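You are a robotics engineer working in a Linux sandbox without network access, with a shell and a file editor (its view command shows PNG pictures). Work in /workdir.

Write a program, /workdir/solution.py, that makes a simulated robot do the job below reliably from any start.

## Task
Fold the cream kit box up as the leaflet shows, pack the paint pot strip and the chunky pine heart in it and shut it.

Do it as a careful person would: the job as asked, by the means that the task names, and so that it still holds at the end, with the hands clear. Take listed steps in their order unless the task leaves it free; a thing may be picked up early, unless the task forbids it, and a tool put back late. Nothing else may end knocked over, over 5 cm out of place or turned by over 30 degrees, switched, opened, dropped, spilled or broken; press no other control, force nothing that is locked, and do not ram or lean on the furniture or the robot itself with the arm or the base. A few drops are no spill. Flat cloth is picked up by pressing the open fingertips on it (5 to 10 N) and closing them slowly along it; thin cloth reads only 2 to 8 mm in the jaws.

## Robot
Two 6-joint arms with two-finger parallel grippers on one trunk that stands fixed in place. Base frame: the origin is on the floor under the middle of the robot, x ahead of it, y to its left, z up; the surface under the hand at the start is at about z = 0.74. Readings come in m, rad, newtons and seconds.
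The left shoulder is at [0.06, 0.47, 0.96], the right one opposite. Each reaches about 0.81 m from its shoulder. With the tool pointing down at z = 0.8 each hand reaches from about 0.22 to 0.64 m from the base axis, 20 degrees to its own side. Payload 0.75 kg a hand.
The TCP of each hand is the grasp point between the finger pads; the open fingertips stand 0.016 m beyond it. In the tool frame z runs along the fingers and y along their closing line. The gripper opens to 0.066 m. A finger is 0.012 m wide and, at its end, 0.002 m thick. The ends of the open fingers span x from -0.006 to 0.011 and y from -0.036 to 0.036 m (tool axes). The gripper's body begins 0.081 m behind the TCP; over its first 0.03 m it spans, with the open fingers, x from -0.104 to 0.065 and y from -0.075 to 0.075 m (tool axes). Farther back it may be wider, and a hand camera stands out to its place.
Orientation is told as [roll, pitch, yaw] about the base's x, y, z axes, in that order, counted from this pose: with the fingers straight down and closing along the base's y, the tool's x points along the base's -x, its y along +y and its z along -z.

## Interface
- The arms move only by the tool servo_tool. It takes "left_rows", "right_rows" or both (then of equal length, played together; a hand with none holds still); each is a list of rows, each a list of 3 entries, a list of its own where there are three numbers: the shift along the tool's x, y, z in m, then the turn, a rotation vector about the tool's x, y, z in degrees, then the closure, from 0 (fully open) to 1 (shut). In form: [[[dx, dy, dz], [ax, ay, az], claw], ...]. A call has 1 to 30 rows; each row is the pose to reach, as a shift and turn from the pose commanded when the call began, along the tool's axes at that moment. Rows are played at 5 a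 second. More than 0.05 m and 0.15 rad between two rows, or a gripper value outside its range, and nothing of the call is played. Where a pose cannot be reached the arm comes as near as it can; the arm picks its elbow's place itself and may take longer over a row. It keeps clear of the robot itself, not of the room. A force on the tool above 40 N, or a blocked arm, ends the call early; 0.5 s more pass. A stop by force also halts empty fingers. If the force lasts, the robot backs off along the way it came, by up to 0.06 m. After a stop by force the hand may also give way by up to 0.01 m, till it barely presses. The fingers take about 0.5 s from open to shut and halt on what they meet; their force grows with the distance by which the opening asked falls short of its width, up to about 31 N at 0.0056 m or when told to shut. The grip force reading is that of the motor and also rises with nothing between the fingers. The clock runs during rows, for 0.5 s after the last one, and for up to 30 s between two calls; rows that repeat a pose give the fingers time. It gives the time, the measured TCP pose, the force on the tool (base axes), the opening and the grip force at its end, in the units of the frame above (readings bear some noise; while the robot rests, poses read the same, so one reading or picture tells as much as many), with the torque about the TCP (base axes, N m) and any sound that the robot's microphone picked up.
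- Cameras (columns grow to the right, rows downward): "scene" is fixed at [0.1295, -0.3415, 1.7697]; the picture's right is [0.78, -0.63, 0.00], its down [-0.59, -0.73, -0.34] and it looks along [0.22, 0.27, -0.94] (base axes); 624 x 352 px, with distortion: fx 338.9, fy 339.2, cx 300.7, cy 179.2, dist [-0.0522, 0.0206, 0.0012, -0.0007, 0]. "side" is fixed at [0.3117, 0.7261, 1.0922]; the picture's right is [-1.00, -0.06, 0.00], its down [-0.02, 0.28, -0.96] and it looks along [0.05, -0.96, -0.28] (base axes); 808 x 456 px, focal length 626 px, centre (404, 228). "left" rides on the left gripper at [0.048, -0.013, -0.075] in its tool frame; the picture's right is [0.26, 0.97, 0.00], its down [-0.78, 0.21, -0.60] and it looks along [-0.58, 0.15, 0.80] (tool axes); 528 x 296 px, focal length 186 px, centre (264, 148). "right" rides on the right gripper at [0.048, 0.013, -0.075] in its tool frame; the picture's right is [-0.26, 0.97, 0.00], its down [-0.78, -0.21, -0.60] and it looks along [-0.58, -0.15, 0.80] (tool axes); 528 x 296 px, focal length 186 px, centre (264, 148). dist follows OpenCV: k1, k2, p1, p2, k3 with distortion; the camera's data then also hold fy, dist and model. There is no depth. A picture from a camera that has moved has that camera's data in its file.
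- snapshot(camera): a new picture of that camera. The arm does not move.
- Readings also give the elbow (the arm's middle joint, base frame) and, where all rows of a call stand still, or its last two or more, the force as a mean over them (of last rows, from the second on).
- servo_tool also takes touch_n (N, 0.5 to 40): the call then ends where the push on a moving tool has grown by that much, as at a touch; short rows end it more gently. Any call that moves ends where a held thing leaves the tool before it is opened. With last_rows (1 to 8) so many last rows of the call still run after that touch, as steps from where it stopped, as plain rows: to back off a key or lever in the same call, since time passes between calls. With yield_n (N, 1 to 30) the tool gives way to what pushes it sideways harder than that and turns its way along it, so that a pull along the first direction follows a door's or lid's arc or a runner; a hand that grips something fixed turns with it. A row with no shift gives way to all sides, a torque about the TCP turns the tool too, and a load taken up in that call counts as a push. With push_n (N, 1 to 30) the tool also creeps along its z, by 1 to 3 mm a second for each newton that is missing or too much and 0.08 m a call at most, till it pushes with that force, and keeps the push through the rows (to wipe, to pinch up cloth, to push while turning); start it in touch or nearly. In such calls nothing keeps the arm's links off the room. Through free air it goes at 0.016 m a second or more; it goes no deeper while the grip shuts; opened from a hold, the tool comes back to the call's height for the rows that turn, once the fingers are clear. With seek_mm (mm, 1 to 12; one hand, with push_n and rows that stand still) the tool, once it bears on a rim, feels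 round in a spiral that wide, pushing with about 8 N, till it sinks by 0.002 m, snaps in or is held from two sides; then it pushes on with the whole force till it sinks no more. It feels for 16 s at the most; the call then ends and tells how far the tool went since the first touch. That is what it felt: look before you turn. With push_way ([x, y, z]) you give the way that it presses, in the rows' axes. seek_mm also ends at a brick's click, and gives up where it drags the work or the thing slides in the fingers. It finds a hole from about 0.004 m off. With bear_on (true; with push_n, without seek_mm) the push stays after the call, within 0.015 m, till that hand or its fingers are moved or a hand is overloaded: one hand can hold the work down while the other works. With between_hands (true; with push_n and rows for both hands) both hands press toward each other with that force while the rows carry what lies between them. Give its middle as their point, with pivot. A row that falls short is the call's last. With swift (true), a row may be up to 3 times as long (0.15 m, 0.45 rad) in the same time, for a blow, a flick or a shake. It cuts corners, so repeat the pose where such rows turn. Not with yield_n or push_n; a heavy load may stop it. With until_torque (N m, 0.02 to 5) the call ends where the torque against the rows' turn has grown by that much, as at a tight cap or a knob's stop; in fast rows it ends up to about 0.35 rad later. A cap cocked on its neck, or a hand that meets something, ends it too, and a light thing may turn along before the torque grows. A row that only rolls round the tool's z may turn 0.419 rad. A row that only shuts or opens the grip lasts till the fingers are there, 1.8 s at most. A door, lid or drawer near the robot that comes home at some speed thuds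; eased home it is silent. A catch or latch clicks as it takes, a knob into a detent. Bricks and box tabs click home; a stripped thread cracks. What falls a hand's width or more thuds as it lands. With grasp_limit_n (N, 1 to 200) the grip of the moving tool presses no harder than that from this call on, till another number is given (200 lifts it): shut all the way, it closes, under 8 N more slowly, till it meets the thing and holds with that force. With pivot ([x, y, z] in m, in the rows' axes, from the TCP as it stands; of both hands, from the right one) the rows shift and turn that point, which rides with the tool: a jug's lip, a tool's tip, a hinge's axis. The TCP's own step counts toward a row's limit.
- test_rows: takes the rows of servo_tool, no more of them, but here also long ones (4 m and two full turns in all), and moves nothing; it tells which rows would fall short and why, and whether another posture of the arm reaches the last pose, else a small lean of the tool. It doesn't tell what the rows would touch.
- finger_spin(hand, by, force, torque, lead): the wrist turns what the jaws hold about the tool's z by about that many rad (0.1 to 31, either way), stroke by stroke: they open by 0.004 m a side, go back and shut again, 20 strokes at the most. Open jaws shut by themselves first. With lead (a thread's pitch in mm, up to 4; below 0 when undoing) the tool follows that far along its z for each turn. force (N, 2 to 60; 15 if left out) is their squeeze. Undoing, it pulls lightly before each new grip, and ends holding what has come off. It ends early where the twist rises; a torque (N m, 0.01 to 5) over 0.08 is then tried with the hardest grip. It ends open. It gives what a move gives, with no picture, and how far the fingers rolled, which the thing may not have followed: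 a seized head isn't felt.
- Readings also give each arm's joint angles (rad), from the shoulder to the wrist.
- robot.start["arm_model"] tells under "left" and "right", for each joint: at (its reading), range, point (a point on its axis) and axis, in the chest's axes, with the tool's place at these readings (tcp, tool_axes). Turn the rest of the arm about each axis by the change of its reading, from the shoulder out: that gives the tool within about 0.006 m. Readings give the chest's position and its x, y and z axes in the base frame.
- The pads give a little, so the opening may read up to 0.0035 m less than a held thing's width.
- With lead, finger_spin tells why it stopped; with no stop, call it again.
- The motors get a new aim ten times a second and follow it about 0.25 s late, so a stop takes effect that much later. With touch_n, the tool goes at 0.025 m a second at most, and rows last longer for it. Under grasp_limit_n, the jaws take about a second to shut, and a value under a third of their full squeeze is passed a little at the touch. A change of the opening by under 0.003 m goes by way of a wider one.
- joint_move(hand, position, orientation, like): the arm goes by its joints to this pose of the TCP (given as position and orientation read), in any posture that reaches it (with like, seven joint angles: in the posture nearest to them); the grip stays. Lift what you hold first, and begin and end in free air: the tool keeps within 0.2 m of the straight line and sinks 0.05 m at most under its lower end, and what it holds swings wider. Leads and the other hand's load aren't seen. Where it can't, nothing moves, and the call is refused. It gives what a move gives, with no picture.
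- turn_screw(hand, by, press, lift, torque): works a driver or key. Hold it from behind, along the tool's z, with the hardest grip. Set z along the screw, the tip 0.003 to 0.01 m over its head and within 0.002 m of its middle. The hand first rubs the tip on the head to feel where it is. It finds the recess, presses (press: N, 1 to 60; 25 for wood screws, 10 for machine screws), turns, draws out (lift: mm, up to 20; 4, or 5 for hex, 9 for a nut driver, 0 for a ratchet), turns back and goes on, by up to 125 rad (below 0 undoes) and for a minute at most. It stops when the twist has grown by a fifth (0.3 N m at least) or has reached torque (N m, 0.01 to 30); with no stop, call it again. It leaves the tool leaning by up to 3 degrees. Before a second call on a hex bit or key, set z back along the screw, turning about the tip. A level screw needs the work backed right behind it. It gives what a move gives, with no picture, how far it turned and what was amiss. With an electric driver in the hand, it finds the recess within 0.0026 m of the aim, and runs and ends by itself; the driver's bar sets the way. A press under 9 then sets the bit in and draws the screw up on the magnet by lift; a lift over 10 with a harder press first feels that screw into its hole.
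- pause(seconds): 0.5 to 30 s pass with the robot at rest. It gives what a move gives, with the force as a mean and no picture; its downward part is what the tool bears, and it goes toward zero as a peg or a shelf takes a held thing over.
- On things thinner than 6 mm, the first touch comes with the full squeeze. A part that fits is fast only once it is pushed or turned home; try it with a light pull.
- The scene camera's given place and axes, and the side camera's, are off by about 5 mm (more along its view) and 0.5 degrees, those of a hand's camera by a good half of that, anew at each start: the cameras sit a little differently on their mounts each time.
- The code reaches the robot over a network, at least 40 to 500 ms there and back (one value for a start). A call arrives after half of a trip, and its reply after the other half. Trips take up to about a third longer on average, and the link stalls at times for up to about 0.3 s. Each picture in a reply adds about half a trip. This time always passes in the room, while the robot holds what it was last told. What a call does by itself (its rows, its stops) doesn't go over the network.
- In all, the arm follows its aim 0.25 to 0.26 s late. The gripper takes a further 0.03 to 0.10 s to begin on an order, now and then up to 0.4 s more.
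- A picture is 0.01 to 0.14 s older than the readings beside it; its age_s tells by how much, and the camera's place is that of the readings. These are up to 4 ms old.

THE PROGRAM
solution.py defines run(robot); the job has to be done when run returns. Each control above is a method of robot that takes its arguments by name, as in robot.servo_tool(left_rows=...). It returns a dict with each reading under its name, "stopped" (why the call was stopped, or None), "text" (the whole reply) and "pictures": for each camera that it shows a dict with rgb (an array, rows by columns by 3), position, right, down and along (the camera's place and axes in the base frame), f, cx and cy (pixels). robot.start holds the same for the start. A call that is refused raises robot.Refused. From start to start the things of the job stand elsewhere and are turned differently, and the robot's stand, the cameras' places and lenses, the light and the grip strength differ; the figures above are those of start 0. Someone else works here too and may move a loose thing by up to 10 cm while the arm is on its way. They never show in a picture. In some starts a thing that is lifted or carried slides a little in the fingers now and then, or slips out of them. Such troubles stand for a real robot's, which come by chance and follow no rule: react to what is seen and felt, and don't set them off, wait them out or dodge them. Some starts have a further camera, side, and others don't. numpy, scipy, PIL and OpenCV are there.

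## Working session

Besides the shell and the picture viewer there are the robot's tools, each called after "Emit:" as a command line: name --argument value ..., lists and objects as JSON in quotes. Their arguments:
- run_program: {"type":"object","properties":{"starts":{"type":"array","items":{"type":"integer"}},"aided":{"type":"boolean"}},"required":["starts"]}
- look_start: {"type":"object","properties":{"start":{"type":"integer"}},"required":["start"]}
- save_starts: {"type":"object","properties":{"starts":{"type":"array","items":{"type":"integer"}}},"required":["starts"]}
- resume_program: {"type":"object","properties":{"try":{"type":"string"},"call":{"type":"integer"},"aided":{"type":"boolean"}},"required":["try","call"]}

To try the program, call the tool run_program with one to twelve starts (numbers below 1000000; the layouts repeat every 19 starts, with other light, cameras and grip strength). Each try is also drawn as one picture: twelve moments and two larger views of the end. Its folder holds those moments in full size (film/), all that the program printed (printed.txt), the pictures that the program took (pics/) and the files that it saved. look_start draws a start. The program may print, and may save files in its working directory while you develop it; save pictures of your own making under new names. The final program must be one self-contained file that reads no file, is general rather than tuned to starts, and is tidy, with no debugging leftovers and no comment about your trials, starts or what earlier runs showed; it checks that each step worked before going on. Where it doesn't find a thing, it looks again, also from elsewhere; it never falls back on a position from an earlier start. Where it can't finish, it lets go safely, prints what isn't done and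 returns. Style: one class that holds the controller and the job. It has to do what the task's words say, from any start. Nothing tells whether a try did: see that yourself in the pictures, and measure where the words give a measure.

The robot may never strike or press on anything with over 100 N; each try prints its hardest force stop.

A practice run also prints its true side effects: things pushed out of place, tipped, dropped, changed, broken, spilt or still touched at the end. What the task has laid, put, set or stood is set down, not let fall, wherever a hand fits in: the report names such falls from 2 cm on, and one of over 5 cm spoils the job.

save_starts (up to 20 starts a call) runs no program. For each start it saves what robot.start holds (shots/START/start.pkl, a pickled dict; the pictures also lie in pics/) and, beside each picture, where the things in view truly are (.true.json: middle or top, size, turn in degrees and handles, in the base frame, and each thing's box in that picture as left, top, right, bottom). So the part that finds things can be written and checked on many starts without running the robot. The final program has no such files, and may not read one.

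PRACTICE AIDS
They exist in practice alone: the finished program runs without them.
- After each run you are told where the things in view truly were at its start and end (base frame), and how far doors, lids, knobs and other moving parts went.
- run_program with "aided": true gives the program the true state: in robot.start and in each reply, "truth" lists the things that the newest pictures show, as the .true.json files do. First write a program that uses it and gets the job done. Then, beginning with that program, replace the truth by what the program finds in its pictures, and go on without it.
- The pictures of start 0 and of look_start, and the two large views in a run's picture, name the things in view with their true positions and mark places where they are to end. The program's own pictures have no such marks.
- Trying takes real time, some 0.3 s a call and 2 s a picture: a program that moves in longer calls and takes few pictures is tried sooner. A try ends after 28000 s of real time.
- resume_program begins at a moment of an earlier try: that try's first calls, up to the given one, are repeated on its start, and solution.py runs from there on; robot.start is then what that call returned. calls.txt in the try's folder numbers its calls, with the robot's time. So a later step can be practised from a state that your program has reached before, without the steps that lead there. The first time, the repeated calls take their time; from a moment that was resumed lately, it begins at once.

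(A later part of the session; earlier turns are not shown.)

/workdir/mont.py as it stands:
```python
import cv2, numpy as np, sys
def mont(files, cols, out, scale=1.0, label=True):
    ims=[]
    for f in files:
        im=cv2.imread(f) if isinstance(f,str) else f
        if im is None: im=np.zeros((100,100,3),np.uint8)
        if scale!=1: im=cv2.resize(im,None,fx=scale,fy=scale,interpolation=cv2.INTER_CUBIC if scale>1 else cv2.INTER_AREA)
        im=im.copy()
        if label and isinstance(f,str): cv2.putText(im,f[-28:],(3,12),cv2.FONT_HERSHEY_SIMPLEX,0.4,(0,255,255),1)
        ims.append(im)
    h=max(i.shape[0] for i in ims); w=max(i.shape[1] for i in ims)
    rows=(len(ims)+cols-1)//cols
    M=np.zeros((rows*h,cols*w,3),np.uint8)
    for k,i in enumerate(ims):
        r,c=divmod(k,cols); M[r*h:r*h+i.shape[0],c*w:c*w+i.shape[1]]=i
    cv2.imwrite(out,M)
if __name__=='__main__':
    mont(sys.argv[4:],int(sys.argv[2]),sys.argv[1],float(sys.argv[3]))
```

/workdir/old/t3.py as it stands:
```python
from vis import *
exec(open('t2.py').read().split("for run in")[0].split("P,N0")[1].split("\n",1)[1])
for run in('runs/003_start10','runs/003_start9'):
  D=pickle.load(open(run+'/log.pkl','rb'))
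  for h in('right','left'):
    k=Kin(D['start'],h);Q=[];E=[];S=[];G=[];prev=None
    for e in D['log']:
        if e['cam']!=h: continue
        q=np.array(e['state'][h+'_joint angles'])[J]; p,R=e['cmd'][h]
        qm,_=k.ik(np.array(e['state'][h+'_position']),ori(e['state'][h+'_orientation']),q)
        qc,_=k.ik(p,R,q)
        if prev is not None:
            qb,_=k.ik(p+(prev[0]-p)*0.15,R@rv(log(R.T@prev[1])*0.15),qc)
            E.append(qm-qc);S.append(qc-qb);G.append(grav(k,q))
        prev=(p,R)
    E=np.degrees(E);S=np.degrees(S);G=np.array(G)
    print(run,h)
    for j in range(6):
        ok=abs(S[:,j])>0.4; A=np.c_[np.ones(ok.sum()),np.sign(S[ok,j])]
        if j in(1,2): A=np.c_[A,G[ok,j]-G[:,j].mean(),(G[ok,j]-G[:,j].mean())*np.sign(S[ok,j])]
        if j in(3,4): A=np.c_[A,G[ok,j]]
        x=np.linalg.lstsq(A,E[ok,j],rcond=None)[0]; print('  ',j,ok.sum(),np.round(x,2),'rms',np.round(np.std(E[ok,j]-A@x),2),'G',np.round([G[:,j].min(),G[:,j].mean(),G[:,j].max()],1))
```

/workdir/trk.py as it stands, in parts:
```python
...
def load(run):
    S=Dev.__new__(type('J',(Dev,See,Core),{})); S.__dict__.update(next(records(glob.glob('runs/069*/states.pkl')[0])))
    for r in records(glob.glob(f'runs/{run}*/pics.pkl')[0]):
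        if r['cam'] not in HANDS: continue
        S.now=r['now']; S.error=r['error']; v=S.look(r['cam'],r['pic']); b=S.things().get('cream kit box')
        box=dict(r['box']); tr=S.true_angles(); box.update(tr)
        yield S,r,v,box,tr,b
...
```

```bash
cd /workdir; cat dev.py; cat trk.py
```

```text
import pickle, numpy as np, os, glob
from see import *
np.set_printoptions(suppress=True,linewidth=200)
def mm(v): return np.round(np.array(v)*1000,1)
NAME={'right side':'right side','left side':'left side','right front ear':'right front ear','left front ear':'left front ear','right back ear':'right back ear','left back ear':'left back ear','front wall':'front','wall top':'ridge','inner wall':'inner','back wall':'back','lid':'lid','right lid wing':'right wing','left lid wing':'left wing','lid flap':'flap'}
def short(n): return n if ' ' not in n else n[0].upper()+n.split()[1][0]
def draw(S,view,box,name):
    im=cv2.resize(view.rgb[...,::-1],None,fx=2,fy=2,interpolation=cv2.INTER_CUBIC)
    names,pts,nr,backed=S.rim_points(view,box)
    for u,b in zip(view.project(S.placed(frames(box),names,pts)),backed):
        if abs(u).max()<2000: cv2.circle(im,(int(u[0]*2+1),int(u[1]*2+1)),1,(255,0,0) if b else (0,0,255),-1)
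    cv2.imwrite(name,im)
class Dev:
    calls=0
    def note(s,*a):
        if a[0]=='short':
            if getattr(s,'shorted',-1)==s.calls: return
            s.shorted=s.calls
        with open('log.txt','a') as f: print(f"[{s.calls} {s.now.get('t'):.0f}]",*a,file=f)
    def call(s,name,**k):
        s.calls+=1; r=super().call(name,**k)
        for key in r:
            if not key.startswith(('left_','right_','chest','left joints','right joints')) and key not in('t','text','stopped','truth','pictures','taken','stops so far'): s.note('REPLY',key[:24],str(r[key])[:90])
        if name=='snapshot':
            with open('pics.pkl','ab') as f: pickle.dump(dict(call=s.calls,cam=k['camera'],pic=r['pictures'][k['camera']],now={a:b for a,b in s.now.items() if a not in('pictures','text','arm_model')},box=dict(getattr(s,'box',{})),error=s.error),f)
        return r
    def things(s): return {t['name'].replace('cream kit box ',''):t for t in s.now.get('truth',[])}
    def true_angles(s): t=s.things(); return {v:t[k]['now'] for k,v in NAME.items() if k in t}
    def angles(s):
        b=s.things().get('cream kit box',{})
        return ' '.join(f"{short(k)}={v:.0f}" for k,v in s.true_angles().items() if abs(v)>0.6)+(f" box={b['centre'][0]*1000:.0f},{b['centre'][1]*1000:.0f},{b['yaw']%360:.0f}" if b else '')+(f" tilt={b.get('tilt')}" if b.get('tilt') else '')
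    def believed(s): b=s.box; return f"{b['x']*1000:.1f},{b['y']*1000:.1f},{b['yaw']:.1f} "+' '.join(f"{short(k)}={v:.0f}" for k,v in b.items() if k in PANELS and abs(v)>0.6)
    def cheat(s):
        s.box.update(s.true_angles()); b=s.things().get('cream kit box')
        if b:
            new=np.array([*b['centre'][:2],b['yaw']%360])
            if getattr(s,'told',None) is not None:
                for k,d in zip(('x','y','yaw'),new-s.told): s.box[k]+=d
            s.told=new
    def shot(s,*cams):
        for c in cams: s.call('snapshot',camera=c)
    def stat(s,tag,hand):
        p,R=s.tip(hand); a,Ra=s.tip(hand,s.aim[hand]); B,o=frames(s.box)['floor']; o=o-0.001*Z
        s.note(tag,hand[0],'tip',mm(B.T@(p-o)),'lag',mm(B.T@(p-a)),'F',np.round(B.T@s.now[hand+'_wrist_force']),'op',mm(s.now[hand+'_opening']),s.now[hand+'_grip_force'],s.angles())
    def dump(s):
        d={k:v for k,v in s.__dict__.items() if k!='robot' and not callable(v)}; d['now']={k:v for k,v in s.now.items() if k not in('pictures','text')}
        return d
    def auto(s):
        with open('states.pkl','ab') as f: pickle.dump(s.dump(),f)
    def play(s,*a,**k): s.auto(); return super().play(*a,**k)
    def keep(s,name): s.auto(); s.note('KEEP',name)
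    def restore(s,robot,path,call=None):
        if call is None: d=pickle.load(open(path,'rb'))
        else: d=[d for d in records(glob.glob(f'/workdir/runs/{path}_*/states.pkl')[0]) if d.get('calls',0)==call][0]
        s.__dict__.update(d); s.robot=robot; s.now.update({k:v for k,v in robot.start.items() if k!='pictures'})
def records(path):
    with open(path,'rb') as f:
        while True:
            try: yield pickle.load(f)
            except EOFError: return
from dev import *
import time
NAMES=list(PANELS)
OWNER=np.concatenate([[i]*len(p['points']) for i,p in enumerate(PANELS.values())])
POINTS=np.vstack([p['points'] for p in PANELS.values()]); NORMALS=np.vstack([p['normals'] for p in PANELS.values()])
def hull(o):
    h=cv2.convexHull(np.float32(o),clockwise=False)[:,0]; h=np.vstack([h]+[h[:1]]*(10-len(h))); e=np.roll(h,-1,0)-h
    n=np.c_[e[:,1],-e[:,0]]; return np.c_[n,-(n*h).sum(1)]
HULLS=np.array([hull(p['outline']) for p in PANELS.values()])
def lines(view,E0=0.04):
    if not hasattr(view,'lines'):
        lum=view.log.mean(2); ch=view.log[...,2]-view.log[...,0]
        x,y=np.meshgrid(*[np.arange(-6,7.)]*2); out=[]
        for a in np.arange(12)*15:
            u,v=x*np.cos(np.radians(a))+y*np.sin(np.radians(a)),y*np.cos(np.radians(a))-x*np.sin(np.radians(a))
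            k=u*np.exp(-u*u/2/0.9**2-v*v/2/3**2); k/=(k*u).sum()
            e=cv2.filter2D(lum,-1,k)**2+2*cv2.filter2D(ch,-1,k)**2
            out.append(e)
        out=np.array(out); out=out/(out.max(0)+E0**2); out-=out.mean(0)
        blind=cv2.dilate(cv2.morphologyEx(np.uint8(lum<np.log(62)),cv2.MORPH_OPEN,np.ones((5,5))),np.ones((9,9)))
        view.blind=blind; out*=1-blind
        view.lines={s:np.pad([cv2.GaussianBlur(o,(0,0),s) for o in out],((0,0),(1,1),(1,1))) for s in (1,3)}
    return view.lines
def rim(view,box,vis=None):
    P=frames(box); R=np.array([P[n][0] for n in NAMES]); t=np.array([P[n][1] for n in NAMES])
    eye=np.einsum('pi,pij->pj',view.at-t,R)
    k=slice(None) if vis is None else vis
    o=OWNER[k]; local=POINTS[k]+np.outer(np.sign(eye[o,2]),Z)*CARD/4
    at=np.einsum('nij,nj->ni',R[o],local)+t[o]; al=np.einsum('nij,nj->ni',R[o],np.cross(Z,NORMALS[k]))
    if vis is None:
        ray=(at-0.001*np.einsum('nij,nj->ni',R[o],NORMALS)-view.at)@R
        part=-eye[:,2:]/(ray[...,2]+1e-12)
        hit=eye[:,None]+part[...,None]*ray; hit[...,2]=1
        ins=(hit@HULLS.transpose(0,2,1)<=0).all(2)
        vis=~(ins&(part>0)&(part<0.975)&(np.arange(len(NAMES))[:,None]!=OWNER)).any(0)
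        at,al=at[vis],al[vis]
    return at,al,vis
def agree(view,box,s,vis=None,full=False):
    at,al,vis=rim(view,box,vis); a=view.project(at); d=view.project(at+0.004*al)-a
    L=lines(view)[s]; k=np.rint(np.arctan2(-d[:,0],d[:,1])*12/np.pi).astype(int)%12
    u=np.clip(a[:,0]+1,0,L.shape[2]-1.001); v=np.clip(a[:,1]+1,0,L.shape[1]-1.001); i,j=u.astype(int),v.astype(int); u-=i; v-=j
    val=(L[k,j,i]*(1-u)+L[k,j,i+1]*u)*(1-v)+(L[k,j+1,i]*(1-u)+L[k,j+1,i+1]*u)*v
    w=np.minimum(np.hypot(*d.T)/4,1.5)
    return (a,val,w,vis) if full else val@w
def search(views,box,doubts):
    keys=list(doubts); sc=np.array(list(doubts.values())); base=np.array([box.get(k,0) for k in keys],float)
    state=lambda g:{**box,**dict(zip(keys,base+g*sc))}
    fine=np.array([0.001 if k in 'xy' else 0.4 if k=='yaw' else 0.6 if k=='lid' else 1.2 for k in keys])/sc
    def cost(g,s,vis=None): return 0.7*g@g-sum(agree(v,state(g),s,None if vis is None else vis[i]) for i,v in enumerate(views))
    def climb(g,s,steps):
        for st in steps:
            vis=[rim(v,state(g))[2] for v in views]; c=cost(g,s,vis); n=len(g)
            for _ in range(4):
                E=np.diag(fine*st); tr=[cost(g+e,s,vis) for e in E],[cost(g-e,s,vis) for e in E]
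                gain=c-np.minimum(*tr); mv=np.where(np.less(*tr),1,-1)*(gain>0)*fine*st
                if gain.max()<=0: break
                b=np.zeros(n); b[gain.argmax()]=mv[gain.argmax()]; c2=cost(g+mv,s,vis)
                if c2<c-gain.max(): g,c=g+mv,c2
                else: g,c=g+b,c-gain.max()
        return g
    g=np.zeros(len(keys))
    for rnd in range(2):
        for i in np.argsort(fine):
            if fine[i]<0.34:
                tries=[g+np.eye(len(g))[i]*(a-g[i]) for a in np.arange(-2.5,2.51,2.5*fine[i])]+[g]
                g=min(tries,key=lambda g:cost(g,3))
        g=climb(g,3,(2,))
    g=climb(g,1,(1,0.5,0.25))
    return state(g),-cost(g,1)
def load(run):
    S=Dev.__new__(type('J',(Dev,See,Core),{})); S.__dict__.update(next(records(glob.glob('runs/069*/states.pkl')[0])))
    for r in records(glob.glob(f'runs/{run}*/pics.pkl')[0]):
        if r['cam'] not in HANDS: continue
        S.now=r['now']; S.error=r['error']; v=S.look(r['cam'],r['pic']); b=S.things().get('cream kit box')
        box=dict(r['box']); tr=S.true_angles(); box.update(tr)
        yield S,r,v,box,tr,b
def overlay(v,box,s=1):
    im=cv2.resize(v.rgb[...,::-1],None,fx=1.5,fy=1.5,interpolation=cv2.INTER_CUBIC); a,val,w,_=agree(v,box,s,full=True)
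    for u,c in zip(a,val):
        if abs(u).max()<2000: cv2.circle(im,(int(u[0]*1.5+.75),int(u[1]*1.5+.75)),1,(0,255,0) if c>0.2 else (0,0,255),-1)
    return im

CORNERS=[np.c_[p['outline'],np.zeros(len(p['outline']))] for p in PANELS.values()]
def clip(seen):
    near=seen[:,2]-0.02
    if (near>0).all(): return seen
    out=[]
    for a,b,na,nb in zip(seen,np.roll(seen,-1,0),near,np.roll(near,-1)):
        if na>0: out.append(a)
        if na*nb<0: out.append(a+(b-a)*na/(na-nb))
    return np.array(out).reshape(-1,3)
def render(view,placed):
    im=np.zeros(view.rgb.shape[:2],np.uint8); f,c=view.lens['f'],np.array([view.lens['cx'],view.lens['cy']])-0.5
    polys=[]
    for name,corners in zip(NAMES,CORNERS):
        R,t=placed[name]; seen=corners@(R.T@view.axes)+(t-view.at)@view.axes; m=(seen.max(0)+seen.min(0))/2
        polys.append((9 if name=='floor' else m@m,name,clip(seen)))
    for _,name,seen in sorted(polys,key=lambda p:-p[0]):
        if len(seen):
            px=np.int32(16*(seen[:,:2]/seen[:,2:]*f+c))
            cv2.fillPoly(im,[px],1,shift=4)
            cv2.polylines(im,[px],True,2,shift=4)
    return im
def evidence(view,box,W=6):
    lum=cv2.GaussianBlur(view.log.mean(2),(0,0),0.7); ch=cv2.GaussianBlur(view.log[...,2]-view.log[...,0],(0,0),0.7)
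    blind=cv2.dilate(cv2.morphologyEx(np.uint8(lum<np.log(62)),cv2.MORPH_OPEN,np.ones((7,7))),np.ones((7,7)))>0
    im=np.uint8(render(view,frames(box))>0); k=np.ones((9,9))
    fg,bg=(cv2.erode(im,k)>0)&~blind,(cv2.dilate(im,k)==0)&~blind
    i,j=np.clip((ch+1.2)/0.015,0,99).astype(int),np.clip((lum-3.5)/0.1,0,24).astype(int)
    H=[cv2.GaussianBlur(np.bincount((i*25+j)[m],minlength=2500).reshape(100,25)/(m.sum()+1.),(0,0),sigmaX=3,sigmaY=1.2)+1e-5 for m in (fg,bg)]
    card=((H[0]-H[1])/(H[0]+H[1]))[i,j]*~blind
    g=np.hypot(cv2.Sobel(lum,-1,1,0),cv2.Sobel(lum,-1,0,1))/8; gc=np.hypot(cv2.Sobel(ch,-1,1,0),cv2.Sobel(ch,-1,0,1))/8
    e=g*g+2*gc*gc; e=cv2.GaussianBlur(e/(e+0.05**2),(0,0),1.0); e=(e-cv2.GaussianBlur(e,(0,0),6))*~blind
    view.card,view.edge=np.float32(card),np.float32(e); view.blind=np.uint8(blind)
OPT=dict(W=6,T=40)
def score(view,placed):
    im=render(view,placed)
    return cv2.mean(view.card,im)[0]*cv2.countNonZero(im)+(OPT['W']*view.edge[im==2].sum()-0.5*view.card[im==2].sum())
def cem(views,box,doubts,rng=np.random.default_rng(1)):
    keys=list(doubts); sc=np.array(list(doubts.values())); base=np.array([box.get(k,0) for k in keys],float); n=len(keys)
    state=lambda g:{**box,**dict(zip(keys,base+g*sc))}
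    def val(g):
        P=frames(state(g)); return sum(score(v,P) for v in views)-OPT['T']*g@g/2
    m,C=np.zeros(n),np.eye(n)
    for it in range(12):
        if it in (0,4):
            for v in views: evidence(v,state(m))
        G=rng.multivariate_normal(m,C,10*n); best=G[np.argsort([-val(g) for g in G])[:2*n]]
        C=0.3*C+0.7*(best-m).T@(best-m)/len(best); m=best.mean(0)
    return state(m),val(m)
def over2(v,box):
    im=v.rgb[...,::-1].copy(); r=render(v,frames(box)); im[r==2]=(0,255,0); return im
OPT.update(K=0.18,lo=0.13,hi=0.10)
def evidence(view,box):
    log=cv2.GaussianBlur(view.log,(0,0),0.7); lum=log.mean(2); ch=log[...,2]-log[...,0]; q=ch-OPT['K']*lum
    on=(render(view,frames(box))==1)&(lum>np.log(80))
    if on.sum()<200: view.card=view.edge=np.zeros_like(lum); return
    bright=np.percentile(lum[on],70); q=q-np.median(q[on])
    blind=cv2.dilate(cv2.morphologyEx(np.uint8(lum<bright-1.05),cv2.MORPH_OPEN,np.ones((7,7))),np.ones((7,7)))>0
    card=np.clip(np.minimum(q+OPT['lo'],OPT['hi']-q)/0.05,-1,1)*(lum>bright-1.05)*~blind
    e=sum(w*cv2.Sobel(m,-1,a,1-a)**2 for m,w in ((lum,1),(ch,2)) for a in (0,1))/64
    e=cv2.GaussianBlur(e/(e+0.05**2),(0,0),1.0); e=(e-cv2.GaussianBlur(e,(0,0),6))*~blind
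    view.card,view.edge=np.float32(card),np.float32(e)
def cem(views,box,doubts,rng=np.random.default_rng(1)):
    keys=list(doubts); sc=np.array(list(doubts.values())); base=np.array([box.get(k,0) for k in keys],float); n=len(keys)
    state=lambda g:{**box,**dict(zip(keys,base+g*sc))}
    def val(g):
        P=frames(state(g)); return sum(score(v,P) for v in views)-OPT['T']*g@g/2
    m,C=np.zeros(n),np.eye(n)
    for it in range(13):
        if it in (0,4):
            for v in views: evidence(v,state(m))
        G=rng.multivariate_normal(m,C,(10 if it>1 else 25)*n); best=G[np.argsort([-val(g) for g in G])[:2*n]]
        C=0.3*C+0.7*(best-m).T@(best-m)/len(best); m=best.mean(0)
    return state(m),val(m)
```

```bash
cd /workdir; cat solution.py; ls runs | tail -15; ls runs/077_start10; tail -3 runs/077_start10/calls.txt | cut -c1-200; cat t3.py; cat show.sh; ls old; ls shots/0; python3 -c "
import pickle
d=pickle.load(open('shots/0/start.pkl','rb')); print(d.keys()); print(d['pictures'].keys(), d['pictures']['scene'].keys(), d['pictures']['left'].keys())"
```

```text
import sys; sys.path.insert(0,'/workdir')
from job import *
def run(robot):
    self=j=Job.__new__(Job); j.restore(robot,'072',500)
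    def astride(y, z, gap=0, lean=50):
        return self.spot(0, y + gap / 2 * cosd(lean), z - gap / 2 * sind(lean)), self.upright("right", 0, lean), 1 - gap / 66
    poke = lambda y, z, lean: (self.spot(0, y, z), self.upright("left", 0, lean), 1)
    def step(hand, *ways):
        assert self.move(hand, *ways, step=0.012, pace=0.12, slips=True)
        self.shot(hand); self.stat("tuck", hand)
        assert np.linalg.norm(self.tip(hand)[0] - ways[-1][0]) < 0.012
    step("left", poke(-100, 35, 45), poke(-125, 50, 35), poke(-115, 88, 35))
    step("left", poke(-102, 86, 35), poke(-82, 70, 35))
    step("left", poke(-62, 60, 35))
    step("right", astride(34, 68, 64, 36))
    step("right", astride(32.4, 62.4, 62.1, 30.7))
    step("left", poke(-100, 72, 35))
    step("right", astride(31.5, 54, 59, 23))
    step("left", poke(-90, 90, 35), poke(-58, 75, 30), poke(-58, 52, 30))
    step("right", astride(34, 65, 66, 20), astride(60, 140, 66, 20))
    step("left", poke(-58, 70, 30), poke(-80, 140, 30))
    self.robot.pause(seconds=5)
    self.shot("left", "right", "scene"); self.stat("off", "right")
063_start10
064_start10
065_start10
066_start10
067_start10
068_start10
069_start10
070_start10
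071_start10
072_start10
073_start10
074_start10
075_start10
076_start10
077_start10
calls.txt
film
film.png
log.txt
pics
pics.pkl
printed.txt
solution.py
states.pkl
522 1003.9 s snapshot
523 1004.3 s snapshot
524 1004.7 s snapshot
from trk import *
def rect(v,c,z,yaw,half=0.06,cell=0.0006):
    a=np.arange(-half,half,cell); R=about(Z,yaw)
    P=np.stack(np.broadcast_arrays(a[None,:],-a[:,None],0),-1)@R.T+[c[0],c[1],z]
    return np.uint8(np.clip(np.exp(v.sample(v.project(P)))-8,0,255))[...,::-1]
H,St=[],[]
for s in range(19):
    st=pickle.load(open(f'shots/{s}/start.pkl','rb')); import json
    for cam in ('left',):
        T=json.load(open(f'shots/{s}/pics/000_{cam}.true.json')); T=T if isinstance(T,list) else T['things']
        v=View(st['pictures'][cam])
        for t in T:
            if 'heart' in t['name'] and 'goal' not in t['name']: H.append(cv2.resize(rect(v,t['centre'],0.76,t['yaw']),(150,150)))
            if 'strip' in t['name'] and 'goal' not in t['name']: St.append(cv2.resize(rect(v,t['centre'],0.764,t['yaw'],0.09,0.0009),(150,150)))
big=[]
for run,call in (('049',247),('058',377),('049',254),('050',316),('050',272),('050',309)):
    for S,r,v,box,tr,b in load(run):
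        if r['call']==call:
            t=S.things().get('chunky pine heart' if run!='050' else 'paint pot strip')
            if t: big.append(cv2.resize(rect(v,np.array(t['centre'])+[0.006,0,0],0.76 if run!='050' else 0.764,t['yaw'],0.05 if run!='050' else 0.075,0.0005),(250,250)))
pad=lambda L,n:(L+[L[0]*0]*n)[:n]
cv2.imwrite('v/a.png',np.vstack([np.hstack(pad(H,10)),np.hstack(pad(H[10:],10)),np.hstack(pad(St,10)),np.hstack(pad(big,6))]))
#!/bin/bash
# show.sh [cam] [n] [cols] [scale]
d=$(/workdir/last.sh); sed 's/  */ /g;s/, 0.741//;s/\[ /[/g' $d/log.txt | sed "s/ | .*box=/ | /" | grep -v "check True" | cut -c1-200
[ -n "$1" ] && python3 /workdir/mont.py /workdir/v/a.png ${3:-4} ${4:-0.7} $(ls $d/pics/*.png | grep -v '/000_' | grep -E "$1" | tail -${2:-4})
exit 0
cal.pkl
err10.pkl
exp_pinch.py
fold.py
geo.py
lib.py
t.py
t10.py
t11.py
t2.py
t3.py
t4.py
t5.py
t6.py
t7.py
t8.py
t9.py
vis.py
pics
start.pkl
dict_keys(['stopped', 'text', 't', 'left_position', 'left_orientation', 'left_wrist_force', 'left_moment', 'left_opening', 'left_grip_force', 'left_joint angles', 'left_elbow', 'right_position', 'right_orientation', 'right_wrist_force', 'right_moment', 'right_opening', 'right_grip_force', 'right_joint angles', 'right_elbow', 'chest position', 'chest axes', 'pictures', 'arm_model'])
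dict_keys(['scene', 'right', 'left', 'side']) dict_keys(['position', 'right', 'down', 'along', 'f', 'cx', 'cy', 'fy', 'dist', 'model', 'age_s', 'rgb']) dict_keys(['position', 'right', 'down', 'along', 'f', 'cx', 'cy', 'age_s', 'rgb'])
```

```bash
cd /workdir; python3 - <<'E'
import json,glob
for s in range(19):
    f=sorted(glob.glob(f'shots/{s}/**/*scene*.true.json',recursive=True))[0]
    d=json.load(open(f)); d=d if isinstance(d,list) else d.get('things',d)
    if s==0: 
        for t in d: print(str(t)[:260])
    out=[]
    for t in d:
        n=t['name']
        if 'centre' in t and (n=='cream kit box' or 'box' not in n): out.append(f"{n[:12]}:{t['centre'][0]:.2f},{t['centre'][1]:.2f},{t.get('yaw',0)%360:.0f}")
    print(s,'side' if glob.glob(f'shots/{s}/**/*side*',recursive=True) else '    ',' '.join(out))
E
```

```text
{'name': 'cream kit box', 'centre': [0.438, -0.236, 0.741], 'size': [0.152, 0.161, 0.002], 'yaw': 143.0, 'tilt': 0, 'foot_top_z': [0.74, 0.742], 'box': [329, 184, 382, 236]}
{'name': 'paint pot strip', 'centre': [0.532, 0.143, 0.752], 'size': [0.11, 0.026, 0.024], 'yaw': 20.0, 'tilt': 0, 'foot_top_z': [0.74, 0.764], 'box': [292, 97, 312, 124]}
{'name': 'cream kit box inside', 'top': [0.437, -0.237, 0.742], 'size': [0.126, 0.126], 'yaw': 143.0}
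{'name': 'chunky pine heart', 'centre': [0.381, 0.161, 0.75], 'size': [0.058, 0.05, 0.02], 'yaw': -122.0, 'tilt': 0, 'foot_top_z': [0.74, 0.76]}
{'name': 'cream kit box right side', 'centre': [0.356, -0.174, 0.741], 'moves': 'turns', 'axis': [0.6, 0.8, 0.0], 'pivot': [0.377, -0.19, 0.741], 'now': -0.0, 'shut_open': [90.0, 0.0], 'box': [314, 187, 333, 235]}
{'name': 'cream kit box right back ear', 'centre': [0.292, -0.259, 0.741], 'handles': [[0.282, -0.279, 0.741]], 'moves': 'turns', 'axis': [-0.8, 0.6, 0.0], 'pivot': [0.309, -0.236, 0.741], 'now': 0.0, 'shut_open': [90.0, 0.0], 'box': [316, 235, 333, 255]}
{'name': 'cream kit box right front ear', 'centre': [0.421, -0.089, 0.741], 'handles': [[0.438, -0.073, 0.741]], 'moves': 'turns', 'axis': [0.8, -0.6, 0.0], 'pivot': [0.403, -0.112, 0.741], 'now': -0.0, 'shut_open': [90.0, 0.0], 'box': [314, 170, 328, 188]}
{'name': 'cream kit box back wall', 'centre': [0.374, -0.321, 0.741], 'moves': 'turns', 'axis': [-0.8, 0.6, 0.0], 'pivot': [0.389, -0.3, 0.741], 'now': -0.0, 'shut_open': [90.0, 0.0], 'box': [333, 234, 384, 253]}
{'name': 'cream kit box right lid wing', 'centre': [0.236, -0.35, 0.741], 'handles': [[0.215, -0.35, 0.741]], 'moves': 'turns', 'axis': [0.6, 0.8, 0.0], 'pivot': [0.254, -0.36, 0.741], 'now': 0.0, 'shut_open': [90.0, 0.0], 'box': [321, 255, 339, 305]}
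{'name': 'cream kit box front wall', 'centre': [0.503, -0.151, 0.741], 'moves': 'turns', 'axis': [0.8, -0.6, 0.0], 'pivot': [0.487, -0.172, 0.741], 'now': -0.0, 'shut_open': [90.0, 0.0], 'box': [328, 169, 376, 186]}
{'name': 'cream kit box wall top', 'centre': [0.52, -0.128, 0.741], 'moves': 'turns', 'axis': [0.8, -0.6, 0.0], 'pivot': [0.519, -0.13, 0.741], 'now': -0.0, 'shut_open': [90.0, 0.0], 'box': [329, 168, 374, 171]}
{'name': 'cream kit box inner wall', 'centre': [0.538, -0.105, 0.741], 'handles': [[0.548, -0.09, 0.741]], 'moves': 'turns', 'axis': [0.8, -0.6, 0.0], 'pivot': [0.522, -0.125, 0.741], 'now': -0.0, 'shut_open': [90.0, 0.0], 'box': [329, 153, 374, 169]}
{'name': 'cream kit box lid', 'centre': [0.312, -0.403, 0.741], 'moves': 'turns', 'axis': [-0.8, 0.6, 0.0], 'pivot': [0.358, -0.342, 0.741], 'now': 0.0, 'shut_open': [90.0, 0.0], 'box': [335, 251, 390, 307]}
0 side cream kit bo:0.44,-0.24,143 paint pot st:0.53,0.14,20 chunky pine :0.38,0.16,238
1 side cream kit bo:0.46,-0.17,147 paint pot st:0.43,0.22,294 chunky pine :0.45,0.08,332
2 side cream kit bo:0.34,-0.10,169 paint pot st:0.33,0.30,295 chunky pine :0.50,0.20,298
3 side cream kit bo:0.31,-0.23,156 paint pot st:0.32,0.10,211 chunky pine :0.58,-0.07,276
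4 side cream kit bo:0.37,-0.19,159 paint pot st:0.45,0.08,250 chunky pine :0.37,0.14,359
5 side cream kit bo:0.43,-0.07,171 paint pot st:0.43,0.20,356 chunky pine :0.30,0.14,188
6 side cream kit bo:0.41,-0.30,161 paint pot st:0.47,0.06,184 chunky pine :0.33,0.07,47
7 side cream kit bo:0.42,-0.06,195 paint pot st:0.70,0.16,281 chunky pine :0.31,0.17,205
8 side cream kit bo:0.42,-0.16,164 paint pot st:0.53,0.18,98 chunky pine :0.29,0.10,92
9 side cream kit bo:0.32,-0.03,169 paint pot st:0.41,0.26,288 chunky pine :0.31,0.25,165 blue sock:0.55,0.34,0
10 side cream kit bo:0.38,-0.01,188 paint pot st:0.35,0.30,261 chunky pine :0.46,0.25,147 blue sock:0.55,0.34,0
11 side cream kit bo:0.40,-0.31,211 paint pot st:0.45,0.19,11 chunky pine :0.42,0.01,273
12 side cream kit bo:0.35,-0.23,156 paint pot st:0.44,0.06,221 chunky pine :0.34,0.03,240
13 side cream kit bo:0.30,-0.17,196 paint pot st:0.33,0.14,233 chunky pine :0.49,0.01,304
14 side cream kit bo:0.37,-0.21,177 paint pot st:0.39,0.05,177 chunky pine :0.31,0.17,14
15 side cream kit bo:0.28,-0.24,189 paint pot st:0.31,0.15,0 chunky pine :0.33,0.07,319
16 side cream kit bo:0.30,-0.13,171 paint pot st:0.57,0.19,130 chunky pine :0.32,0.18,324
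17 side cream kit bo:0.37,-0.33,194 paint pot st:0.34,0.10,199 chunky pine :0.37,0.03,178
18 side cream kit bo:0.36,-0.17,164 paint pot st:0.36,0.31,230 chunky pine :0.41,0.19,205
```

View /workdir/start0/pics/000_scene.png

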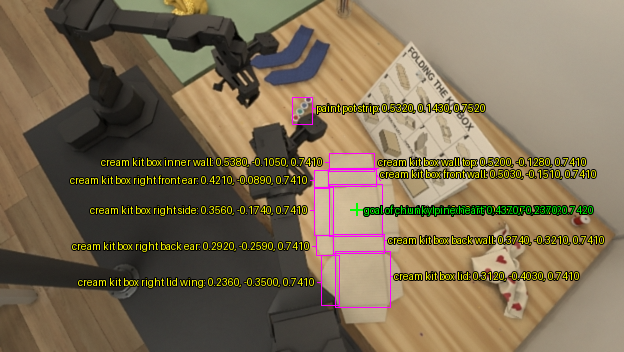

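```bash
cd /workdir; ls shots/0/pics shots/3/pics; python3 mont.py v/a.png 4 0.62 $(for s in 2 3 7 9 11 13 15 17; do echo shots/$s/pics/000_scene.png; done); grep -h "KEEP\|free\|shifted" runs/0{49,50,58,70}_*/log.txt | cut -c1-150 | tail -20; cat runs/058_start10/solution.py
```

```text
shots/0/pics:
000_left.json
000_left.png
000_left.true.json
000_right.json
000_right.png
000_right.true.json
000_scene.json
000_scene.png
000_scene.true.json
000_side.json
000_side.png
000_side.true.json

shots/3/pics:
000_left.json
000_left.png
000_left.true.json
000_right.json
000_right.png
000_right.true.json
000_scene.json
000_scene.png
000_scene.true.json
000_side.json
000_side.png
000_side.true.json
[266 516] KEEP ears
[316 613] KEEP inner
[340 647] free in [-24.   97.4] out [ 9.8 96.8] tilt -1.1 F [ 1. -3.] 33.8 0.1 Ls=73 Rf=79 Lf=79 Rb=81 Lb=81 front=60 inner=52 back=12 lid=4 box=344,1
[340 647] KEEP tray
[376 734] free in [-21.4  87.4] out [12.6 87.6] tilt 0.3 F [-0. -4.] 34.0 0.0 Rs=89 Ls=89 Rf=90 Rb=81 Lb=81 front=90 ridge=90 inner=89 box=353,8,177
[378 734] KEEP tray
[460 900] free r tip [-74.6 114.9 211.7] lag [-2.  -0.7 -4.1] F [-1.  1. -1.] op 39.9 0.1 Rs=89 Ls=89 Rb=89 Lb=89 front=90 ridge=90 inner=89 back=29 l
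[472 925] free r tip [ 74.1 113.7 214.6] lag [-0.8 -0.4 -1.2] F [-1. -0. -3.] op 39.8 0.0 Rs=89 Ls=89 Rb=89 Lb=89 front=90 ridge=90 inner=89 back=30 l
[483 947] free r tip [  1.6 173.2 218. ] lag [ 1.2 -1.6 -0.8] F [ 2.  3. -1.] op 39.6 0.1 Rs=89 Ls=89 Rb=89 Lb=89 front=90 ridge=90 inner=89 back=13 l
[484 950] KEEP creased
[508 975] KEEP pushed
import sys; sys.path.insert(0,'/workdir')
from job import *
def run(robot):
    j=Job.__new__(Job); j.restore(robot,'055',366)
    pose = j.crease("front", -50, j.upright("left"))
    R=j.tip('right',j.aim['right'])[1]
    j.move("left",pose(1,1,24,14),pace=0.05,slips=True); j.st('loose','left')
    for gap in (8,4.9):
        j.move("left",pose(1,1,24,gap),pace=0.05,slips=True); j.st('light','left')
        for f in (10,22):
            j.move('right',(j.spot(52,-77,53),R,1,np.r_[-f*Z,0,0,0]),slips=True); j.stat(f'press {f}','right')
        for _ in range(2):
            j.call('pause',seconds=2); j.stat('wait','right'); j.st('wait','left')
        j.move('right',(j.spot(52,-77,60),R,1,np.zeros(6))); j.stat('up','right')
        if j.true_angles()['ridge']>82: break
    j.move('right',(j.spot(60,-30,90),)); j.stat('up','right')
    j.move("left",pose(1,6,24,34),pace=0.1,slips=True,grasp_limit_n=200); j.st('open','left')
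    j.move("left", pose(1, 12, 24, 34), pose(1, 12, 90, 34),slips=True); j.st('free','left')
    j.shot('left','scene')
    j.keep('tray')
```

View /workdir/v/a.png

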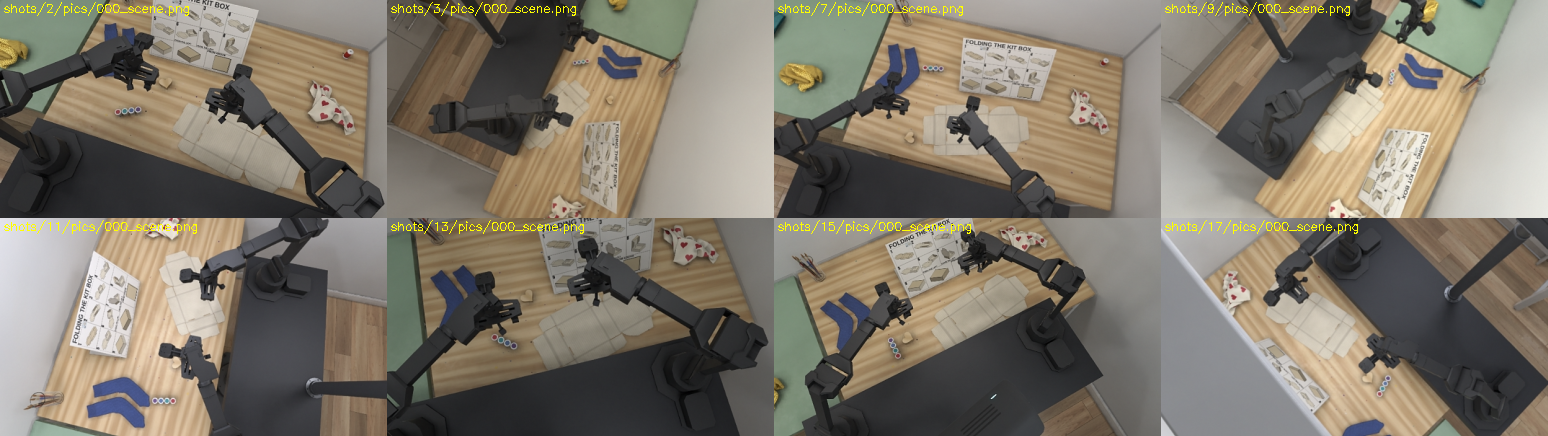

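```bash
cd /workdir; for r in 022 046 047 049 050 051 055 069 070; do echo "#### $r"; cat runs/${r}_start10/solution.py | tail -n +3 | cut -c1-220; done
```

```text
#### 022
def run(robot):
    j=Job(robot); j.begin()
    j.study('right',j.box['y']-0.05,POSES[:5])
    j.hold_down('right',j.spot(0,50),j.upright('right',0),force=14)
    j.drag('right',0.36,-0.12,180); j.let_up('right',0.1)
    j.sights=[]; v=j.look('right'); j.box=j.match_blank(v,j.box)[0]; j.locate([v],dict(x=.01,y=.01,yaw=3)); j.note(j.believed(),j.fit)
    j.study('right',-0.14,POSES); j.both({'right':[j.aside('right')]})
    j.study('left',-0.0,POSES)
    j.keep('a')
#### 046
def run(robot):
    j=Job.__new__(Job); j.restore(robot,'/workdir/runs/038_start10/state_sides.pkl')
    for name in ('right side','left side'):
        for i in range(2): j.sweep('right',name,55,52.8,162,N=16)
    j.keep('sides')
#### 047
def run(robot):
    j=Job.__new__(Job); j.restore(robot,'046',191)
    j.home=(0.374,-0.03)
    for i in range(2): j.sweep('right','left side',55,52.8,162,N=18)
    j.shift('right',*j.home)
    for hand,other,end in (('left','right','front'),('right','left','back')):
        j.hold_floor(other)
        for side in ('left','right'):
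            j.fold_ear(hand,f'{side} {end} ear',135 if end=='front' else 150)
        j.let_up(other,0.08)
    j.go(right=j.aside('right'))
    j.home=(0.385,-0.025)
    j.bend('left','inner',0,52.1,80)
    j.hold_down("right", j.spot(0, 50), j.upright("right", 0, 15), claw=0.6, force=12)
    assert j.check(['left'])
    j.raise_front()
    j.keep('raised')
    j.roll_front()
    j.keep('tray')
#### 049
def run(robot):
    j=Job.__new__(Job); j.restore(robot,'048',216)
    j.home=(0.35,0.0)
    for hand,other,end in (('right','left','back'),('left','right','front')):
        j.hold_floor(other)
        for side in ('left','right'):
            j.fold_ear(hand,f'{side} {end} ear',75 if end=='front' else 85)
        j.let_up(other)
        j.go(**{hand:j.aside(hand)})
    j.keep('ears')
#### 050
def run(robot):
    j=Job.__new__(Job); j.restore(robot,'049',266)
    j.home=(j.box['x'],j.box['y'])
    j.hold_floor('right')
    j.bend('left','inner',0,52.1,76)
    assert j.box['inner']>60
    j.keep('inner')
    j.raise_front()
    j.roll_front()
    j.keep('tray')
#### 051
def run(robot):
    j=Job.__new__(Job); j.restore(robot,'050',316)
    for side in ('left','right'):
        j.fold_ear('left',f'{side} front ear',88)
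    j.let_up('right')
    j.hold_down("right", j.spot(0, 50), j.upright("right", 0, 15), claw=0.6, force=12)
    assert j.check(['left'])
    j.raise_front()
    j.roll_front()
    j.keep('tray')
#### 055
def run(robot):
    j=Job.__new__(Job); j.restore(robot,'054',360)
    pose = j.crease("front", -50, j.upright("left"))
    j.let_up('right',0.07)
    R=j.upright('right',55,15,20)
    j.cheat()
    j.move('right',(j.spot(52,-30,75),R,1),(j.spot(52,-77,70),R,1)); j.stat('over','right')
    j.shot('right','left','scene')
    j.move('right',(j.spot(52,-77,57),R,1),step=0.005); j.stat('on','right')
    for f in (5,10,15,20):
        j.move('right',(j.spot(52,-77,54),R,1,np.r_[-f*Z,0,0,0]),slips=True); j.stat(f'press {f}','right')
    j.shot('right','left')
    j.let_up('right',0.07); j.stat('up','right')
    j.move("left",pose(1,6,24,34),pace=0.1,slips=True); j.st('open','left')
    j.move("left", pose(1, 12, 24, 34), pose(1, 12, 90, 34),slips=True); j.st('free','left')
    j.shot('left','scene')
    j.keep('tray')
#### 069
def run(robot):
    j=Job.__new__(Job); j.restore(robot,'059',403)
    j.let_up('left',0.09)
    j.hold_down('left',j.spot(0,-22),j.upright('left',90,32),0.1,15)
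    j.fold_ear('right','left back ear',93)
    j.fold_ear('right','right back ear',93)
    j.both({'right':[(j.spot(0,270,130),j.upright('right',0,20),0)]})
    j.touch('left',8)
    j.drag('left',0.35,-0.02,180); j.touch('left',15); j.check(['right'])
    j.note('bel',j.believed())
    j.raise_lid()
    j.fold_wing('left wing',88)
    j.fold_wing('right wing',88)
    j.fold_flap(68)
    j.let_up('left',0.09)
    j.keep('creased')
    j.close_lid()
    j.tuck()
#### 070
def run(robot):
    j=Job.__new__(Job); j.restore(robot,'069',448)
    j.fold_wing('left wing',88)
    j.fold_wing('right wing',88)
    j.fold_flap(68)
    j.let_up('left',0.09)
    j.keep('creased')
    j.close_lid()
    j.tuck()
```

```bash
cd /workdir; for r in 038 050 059; do echo "### $r"; grep -E " (down|shut|up|left|swept) " runs/${r}_start10/log.txt | sed 's/  */ /g;s/\[ /[/g;s/Rf=[0-9]* //;s/Lf=[0-9]* //;s/Rb=[0-9]* //;s/Lb=[0-9]* //' | cut -c1-170 | head -44; done
```

```text
### 038
[86 139] left side 0 d=5 270 down in [-8.3 -0.4] out [57.5 -2.7] tilt -2.0 F [-4. 25.] 65.8 0.1 box=368,-28,181
[87 141] shut in [-7.4 -0. ] out [52.9 -1.8] tilt -1.7 F [10. 16.] 60.4 5.6 Ls=1 box=369,-28,181
[89 147] up in [-7.9 1.3] out [38.5 35.1] tilt 36.1 F [5. 15.] 57.4 0.1 Ls=4 box=369,-28,180
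[91 151] left Ls=4 box=370,-30,180
[94 156] left side 4 d=8 270 down in [-10.2 -0.3] out [55.7 -1.7] tilt -1.2 F [-1. 26.] 65.9 0.2 Ls=4 box=370,-30,180
[95 158] shut in [-10.3 -0.3] out [51.9 -1.3] tilt -0.9 F [7. 17.] 62.2 6.2 Ls=5 box=370,-30,180
[97 162] up in [-10.7 1.7] out [35.1 36.8] tilt 37.4 F [6. 15.] 57.7 4.7 Ls=51 box=370,-30,180
[99 166] left Ls=23 box=370,-30,180
[102 171] left side 23 d=12 270 down in [-13.3 -0.1] out [52.8 -0.3] tilt -0.1 F [3. 27.] 66.1 0.4 Ls=23 box=370,-30,180
[103 173] shut in [-13.4 -0.4] out [46.9 -0.6] tilt -0.2 F [3. 16.] 60.3 3.2 Ls=23 box=370,-30,180
[105 177] up in [-13.1 1.5] out [28.9 31.8] tilt 35.8 F [4. 16.] 51.8 3.4 Ls=70 box=370,-30,180
[107 181] left Ls=34 box=370,-31,180
[110 187] left side 34 d=17 -90 down in [-16.9 -0.4] out [48.4 1.8] tilt 2.0 F [2. 24.] 65.3 0.7 Ls=34 box=370,-31,180
[112 192] swept 137 13 in [-15.2 1.4] out [-6.6 7.7] tilt 36.3 F [6. 21.] 10.7 0.0 Ls=110 box=357,-32,180
[114 197] left Ls=60 box=360,-33,179
[117 202] left side 60 d=34 -90 down in [-34.6 -0.1] out [31.3 2. ] tilt 1.8 F [-4. 23.] 65.9 0.0 Ls=60 box=360,-33,179
[119 206] swept 137 25 in [-31.6 1.6] out [-12. 16.] tilt 36.2 F [5. 20.] 24.3 0.1 Ls=127 box=359,-34,179
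[121 212] left Ls=67 box=355,-33,179
[124 217] left side 67 d=40 -90 down in [-40.6 0. ] out [25.2 2.4] tilt 2.1 F [-0. 21.] 65.8 0.1 Ls=67 box=355,-33,179
[126 221] swept 137 29 in [-39.4 1.4] out [-16.6 18.1] tilt 36.3 F [2. 21.] 28.3 0.1 Ls=132 box=354,-34,179
[128 226] left Ls=72 box=346,-35,179
[141 248] right side 0 d=5 270 down in [-5.9 0.7] out [60.2 -1.4] tilt -1.8 F [-1. 32.] 66.1 0.0 Ls=71 box=369,-29,180
[143 255] shut in [-4.3 0.6] out [53. -1.3] tilt -1.9 F [6. 27.] 57.3 13.5 Ls=71 box=367,-29,180
[145 261] up in [-3.6 1.5] out [40.1 34. ] tilt 36.6 F [5. 23.] 54.5 4.7 Rs=43 Ls=71 box=368,-29,180
[147 265] left Rs=17 Ls=71 box=367,-28,180
[150 271] right side 17 d=10 -90 down in [-12. 0.4] out [53.7 0.3] tilt -0.2 F [1. 31.] 65.7 0.1 Rs=17 Ls=71 box=368,-28,180
[151 272] shut in [-12.2 0.6] out [48.7 0.5] tilt -0.1 F [6. 24.] 60.9 3.2 Rs=17 Ls=71 box=368,-28,180
[153 276] up in [-11.6 1.5] out [32. 33.8] tilt 36.5 F [7. 25.] 54.2 4.2 Rs=63 Ls=71 box=368,-28,180
[155 280] left Rs=29 Ls=71 box=366,-27,180
[158 285] right side 29 d=15 -90 down in [-16.1 0.6] out [49.6 0.5] tilt -0.1 F [1. 29.] 65.7 0.0 Rs=29 Ls=71 box=366,-27,179
[159 287] shut in [-15.7 0.5] out [40.2 0.4] tilt -0.1 F [4. 22.] 55.9 3.4 Rs=36 Ls=71 box=366,-27,180
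[161 291] up in [-10.5 1.8] out [1.1 10.2] tilt 35.9 F [1. 10.] 14.4 0.2 Rs=118 Ls=71 box=366,-28,180
[163 297] left Rs=60 Ls=71 box=372,-23,179
[166 302] right side 60 d=35 270 down in [-35.1 0.5] out [30.4 2.8] tilt 2.0 F [2. 25.] 65.6 0.0 Rs=60 Ls=71 box=372,-22,179
[168 306] swept 137 25 in [-31.1 1.2] out [-11.8 15.6] tilt 36.6 F [8. 20.] 24.1 0.0 Rs=132 Ls=71 box=371,-23,179
[170 311] left Rs=69 Ls=71 box=373,-22,179
[173 316] right side 69 d=42 270 down in [-41.4 0.5] out [23.7 2.8] tilt 2.0 F [2. 24.] 65.1 0.1 Rs=69 Ls=71 box=373,-22,179
[175 320] swept 137 30 in [-39.5 1.2] out [-16.3 18.5] tilt 36.6 F [9. 19.] 28.9 0.1 Rs=134 Ls=71 box=372,-22,179
[177 325] left Rs=74 Ls=71 box=376,-21,179
### 050
[273 527] inner -0 d=5 0 down in [-3.4 -0.4] out [61.5 -2.4] tilt -1.8 F [1. 26.] 65.0 0.1 Ls=83 ridge=1 box=342,3,178
[274 529] shut in [-3.3 -0.6] out [51.6 -2.5] tilt -2.0 F [9. 26.] 55.0 6.7 Ls=83 ridge=1 box=342,3,178
[276 535] up in [-3.1 0.3] out [40.1 32.3] tilt 36.5 F [8. 24.] 53.8 1.1 Ls=84 ridge=15 inner=28 box=342,3,178
[278 539] left Rs=85 ridge=1 inner=8 lid=1 box=342,3,178
[281 545] inner 8 d=10 0 down in [-7.6 -0.5] out [57.8 -0.5] tilt 0.1 F [2. 32.] 65.4 0.0 Rs=85 ridge=2 inner=8 lid=1 box=342,3,178
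[282 547] shut in [-7.9 -0.7] out [50.2 -0.8] tilt -0.1 F [9. 26.] 58.1 6.5 Rs=85 ridge=2 inner=8 lid=1 box=342,3,178
[284 551] up in [-7.3 0.6] out [37.1 33.1] tilt 36.1 F [7. 23.] 55.0 5.2 Rs=85 ridge=10 inner=42 lid=1 box=342,3,178
[286 556] left Rs=85 ridge=1 inner=17 lid=1 box=342,3,178
[289 561] inner 17 d=12 0 down in [-11. -0.4] out [54.8 -0.2] tilt 0.2 F [0. 24.] 65.8 0.1 Rs=85 ridge=1 inner=17 lid=1 box=342,4,178
[290 563] shut in [-11.2 -0.5] out [47.7 -0.6] tilt -0.1 F [8. 27.] 58.9 6.6 Rs=85 ridge=1 inner=18 lid=1 box=342,4,178
[292 567] up in [-10.5 0.5] out [32. 31.6] tilt 36.1 F [6. 23.] 52.6 4.8 Rs=85 ridge=7 inner=57 lid=1 box=342,3,178
[294 571] left Rs=85 ridge=1 inner=26 lid=1 box=342,4,178
[297 577] inner 26 d=15 0 down in [-12. -0.4] out [53.1 -0.2] tilt 0.1 F [3. 31.] 65.1 0.1 Rs=85 ridge=1 inner=26 lid=1 box=342,4,178
[298 578] shut in [-12.3 -0.6] out [44.5 -0.6] tilt -0.0 F [10. 28.] 56.8 5.2 Rs=85 ridge=1 inner=26 lid=1 box=342,4,178
[300 582] up in [-5.5 1.1] out [10.6 12.6] tilt 35.5 F [-1. 12.] 19.8 0.0 Rs=85 ridge=10 inner=97 lid=1 box=342,4,178
[302 587] left Rs=84 inner=50 lid=1 box=342,4,178
[305 592] inner 50 d=39 0 down in [-34.7 -0.3] out [29.6 2.2] tilt 2.2 F [4. 28.] 64.4 0.0 Rs=84 ridge=1 inner=53 lid=1 box=342,4,178
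[307 596] swept 139 24 in [-32.7 0.1] out [-11. 9.9] tilt 24.4 F [8. 20.] 23.8 0.1 Ls=78 ridge=11 inner=132 lid=1 box=342,4,178
[309 600] left Rs=84 ridge=1 inner=70 lid=1 box=342,4,178
[312 606] inner 70 d=49 0 down in [-47.9 -0.5] out [17.2 1.9] tilt 2.1 F [4. 25.] 65.2 0.0 Ls=78 ridge=1 inner=70 lid=1 box=342,4,178
[314 609] swept 139 34 in [-46.6 -0.1] out [-16.9 13.3] tilt 24.3 F [8. 20.] 32.6 0.1 Ls=78 ridge=10 inner=134 lid=1 box=342,4,178
[316 613] left Rs=84 ridge=1 inner=74 lid=1 box=342,4,178
[336 644] REPLY stopped in row 4 (left h the held thing left the tool; the commanded pose is now the measured one
### 059
[398 768] flap 0 d=5 0 down in [-3.7 -0.8] out [50.9 -2.6] tilt -1.8 F [-0. 29.] 54.6 0.0 Rs=89 Ls=89 front=90 ridge=90 inner=89 box=369,0,178
[399 769] shut in [-4.2 -0.5] out [42.6 -2.3] tilt -2.1 F [7. 27.] 46.8 7.3 Rs=89 Ls=89 front=90 ridge=90 inner=89 box=369,0,178
[401 775] up in [-3.8 0.6] out [32.5 27.8] tilt 36.8 F [6. 24.] 45.4 1.3 Rs=89 Ls=89 front=90 ridge=90 inner=89 flap=42 box=369,0,178
[403 780] left Rs=89 Ls=89 front=90 ridge=90 inner=89 flap=16 box=369,0,178
[406 785] flap 16 d=19 0 down in [-18.8 -0.6] out [46.7 -0.3] tilt 0.2 F [2. 32.] 65.5 0.1 Rs=89 Ls=89 front=90 ridge=90 inner=89 flap=16 box=369,0,178
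[407 787] shut in [-18.9 -0.5] out [40.8 -0.5] tilt 0.0 F [9. 30.] 59.7 6.1 Rs=89 Ls=89 front=90 ridge=90 inner=89 flap=17 box=369,0,178
[409 791] up in [-18.5 1. ] out [22.1 31.1] tilt 36.5 F [6. 25.] 50.5 5.7 Rs=89 Ls=89 front=90 ridge=90 inner=89 flap=69 box=369,0,178
[411 792] left Rs=89 Ls=89 front=90 ridge=90 inner=89 flap=33 box=369,0,178
[414 798] flap 33 d=32 0 down in [-29.4 -0.3] out [35.8 2. ] tilt 2.0 F [1. 16.] 65.2 0.1 Rs=89 Ls=89 front=90 ridge=90 inner=89 flap=25 box=370,5,178
[416 807] swept 139 20 in [-30.7 8.5] out [-3.8 20.5] tilt 24.1 F [11. 30.] 29.5 31.3 Rs=89 Ls=89 front=90 ridge=90 inner=89 flap=44 box=373,38,179
[418 808] left Rs=89 Ls=89 front=90 ridge=90 inner=89 flap=33 box=373,39,179
```

```bash
cd /workdir; python3 mont.py v/a.png 3 0.9 shots/2/pics/000_left.png shots/13/pics/000_left.png shots/17/pics/000_right.png runs/077_start10/pics/$(ls runs/077_start10/pics | grep 'left.png' | tail -1) runs/077_start10/pics/$(ls runs/077_start10/pics | grep 'right.png' | tail -1) runs/070_start10/pics/$(ls runs/070_start10/pics | grep 'right.png' | sed -n 4p)
```

```text
(no output)
```

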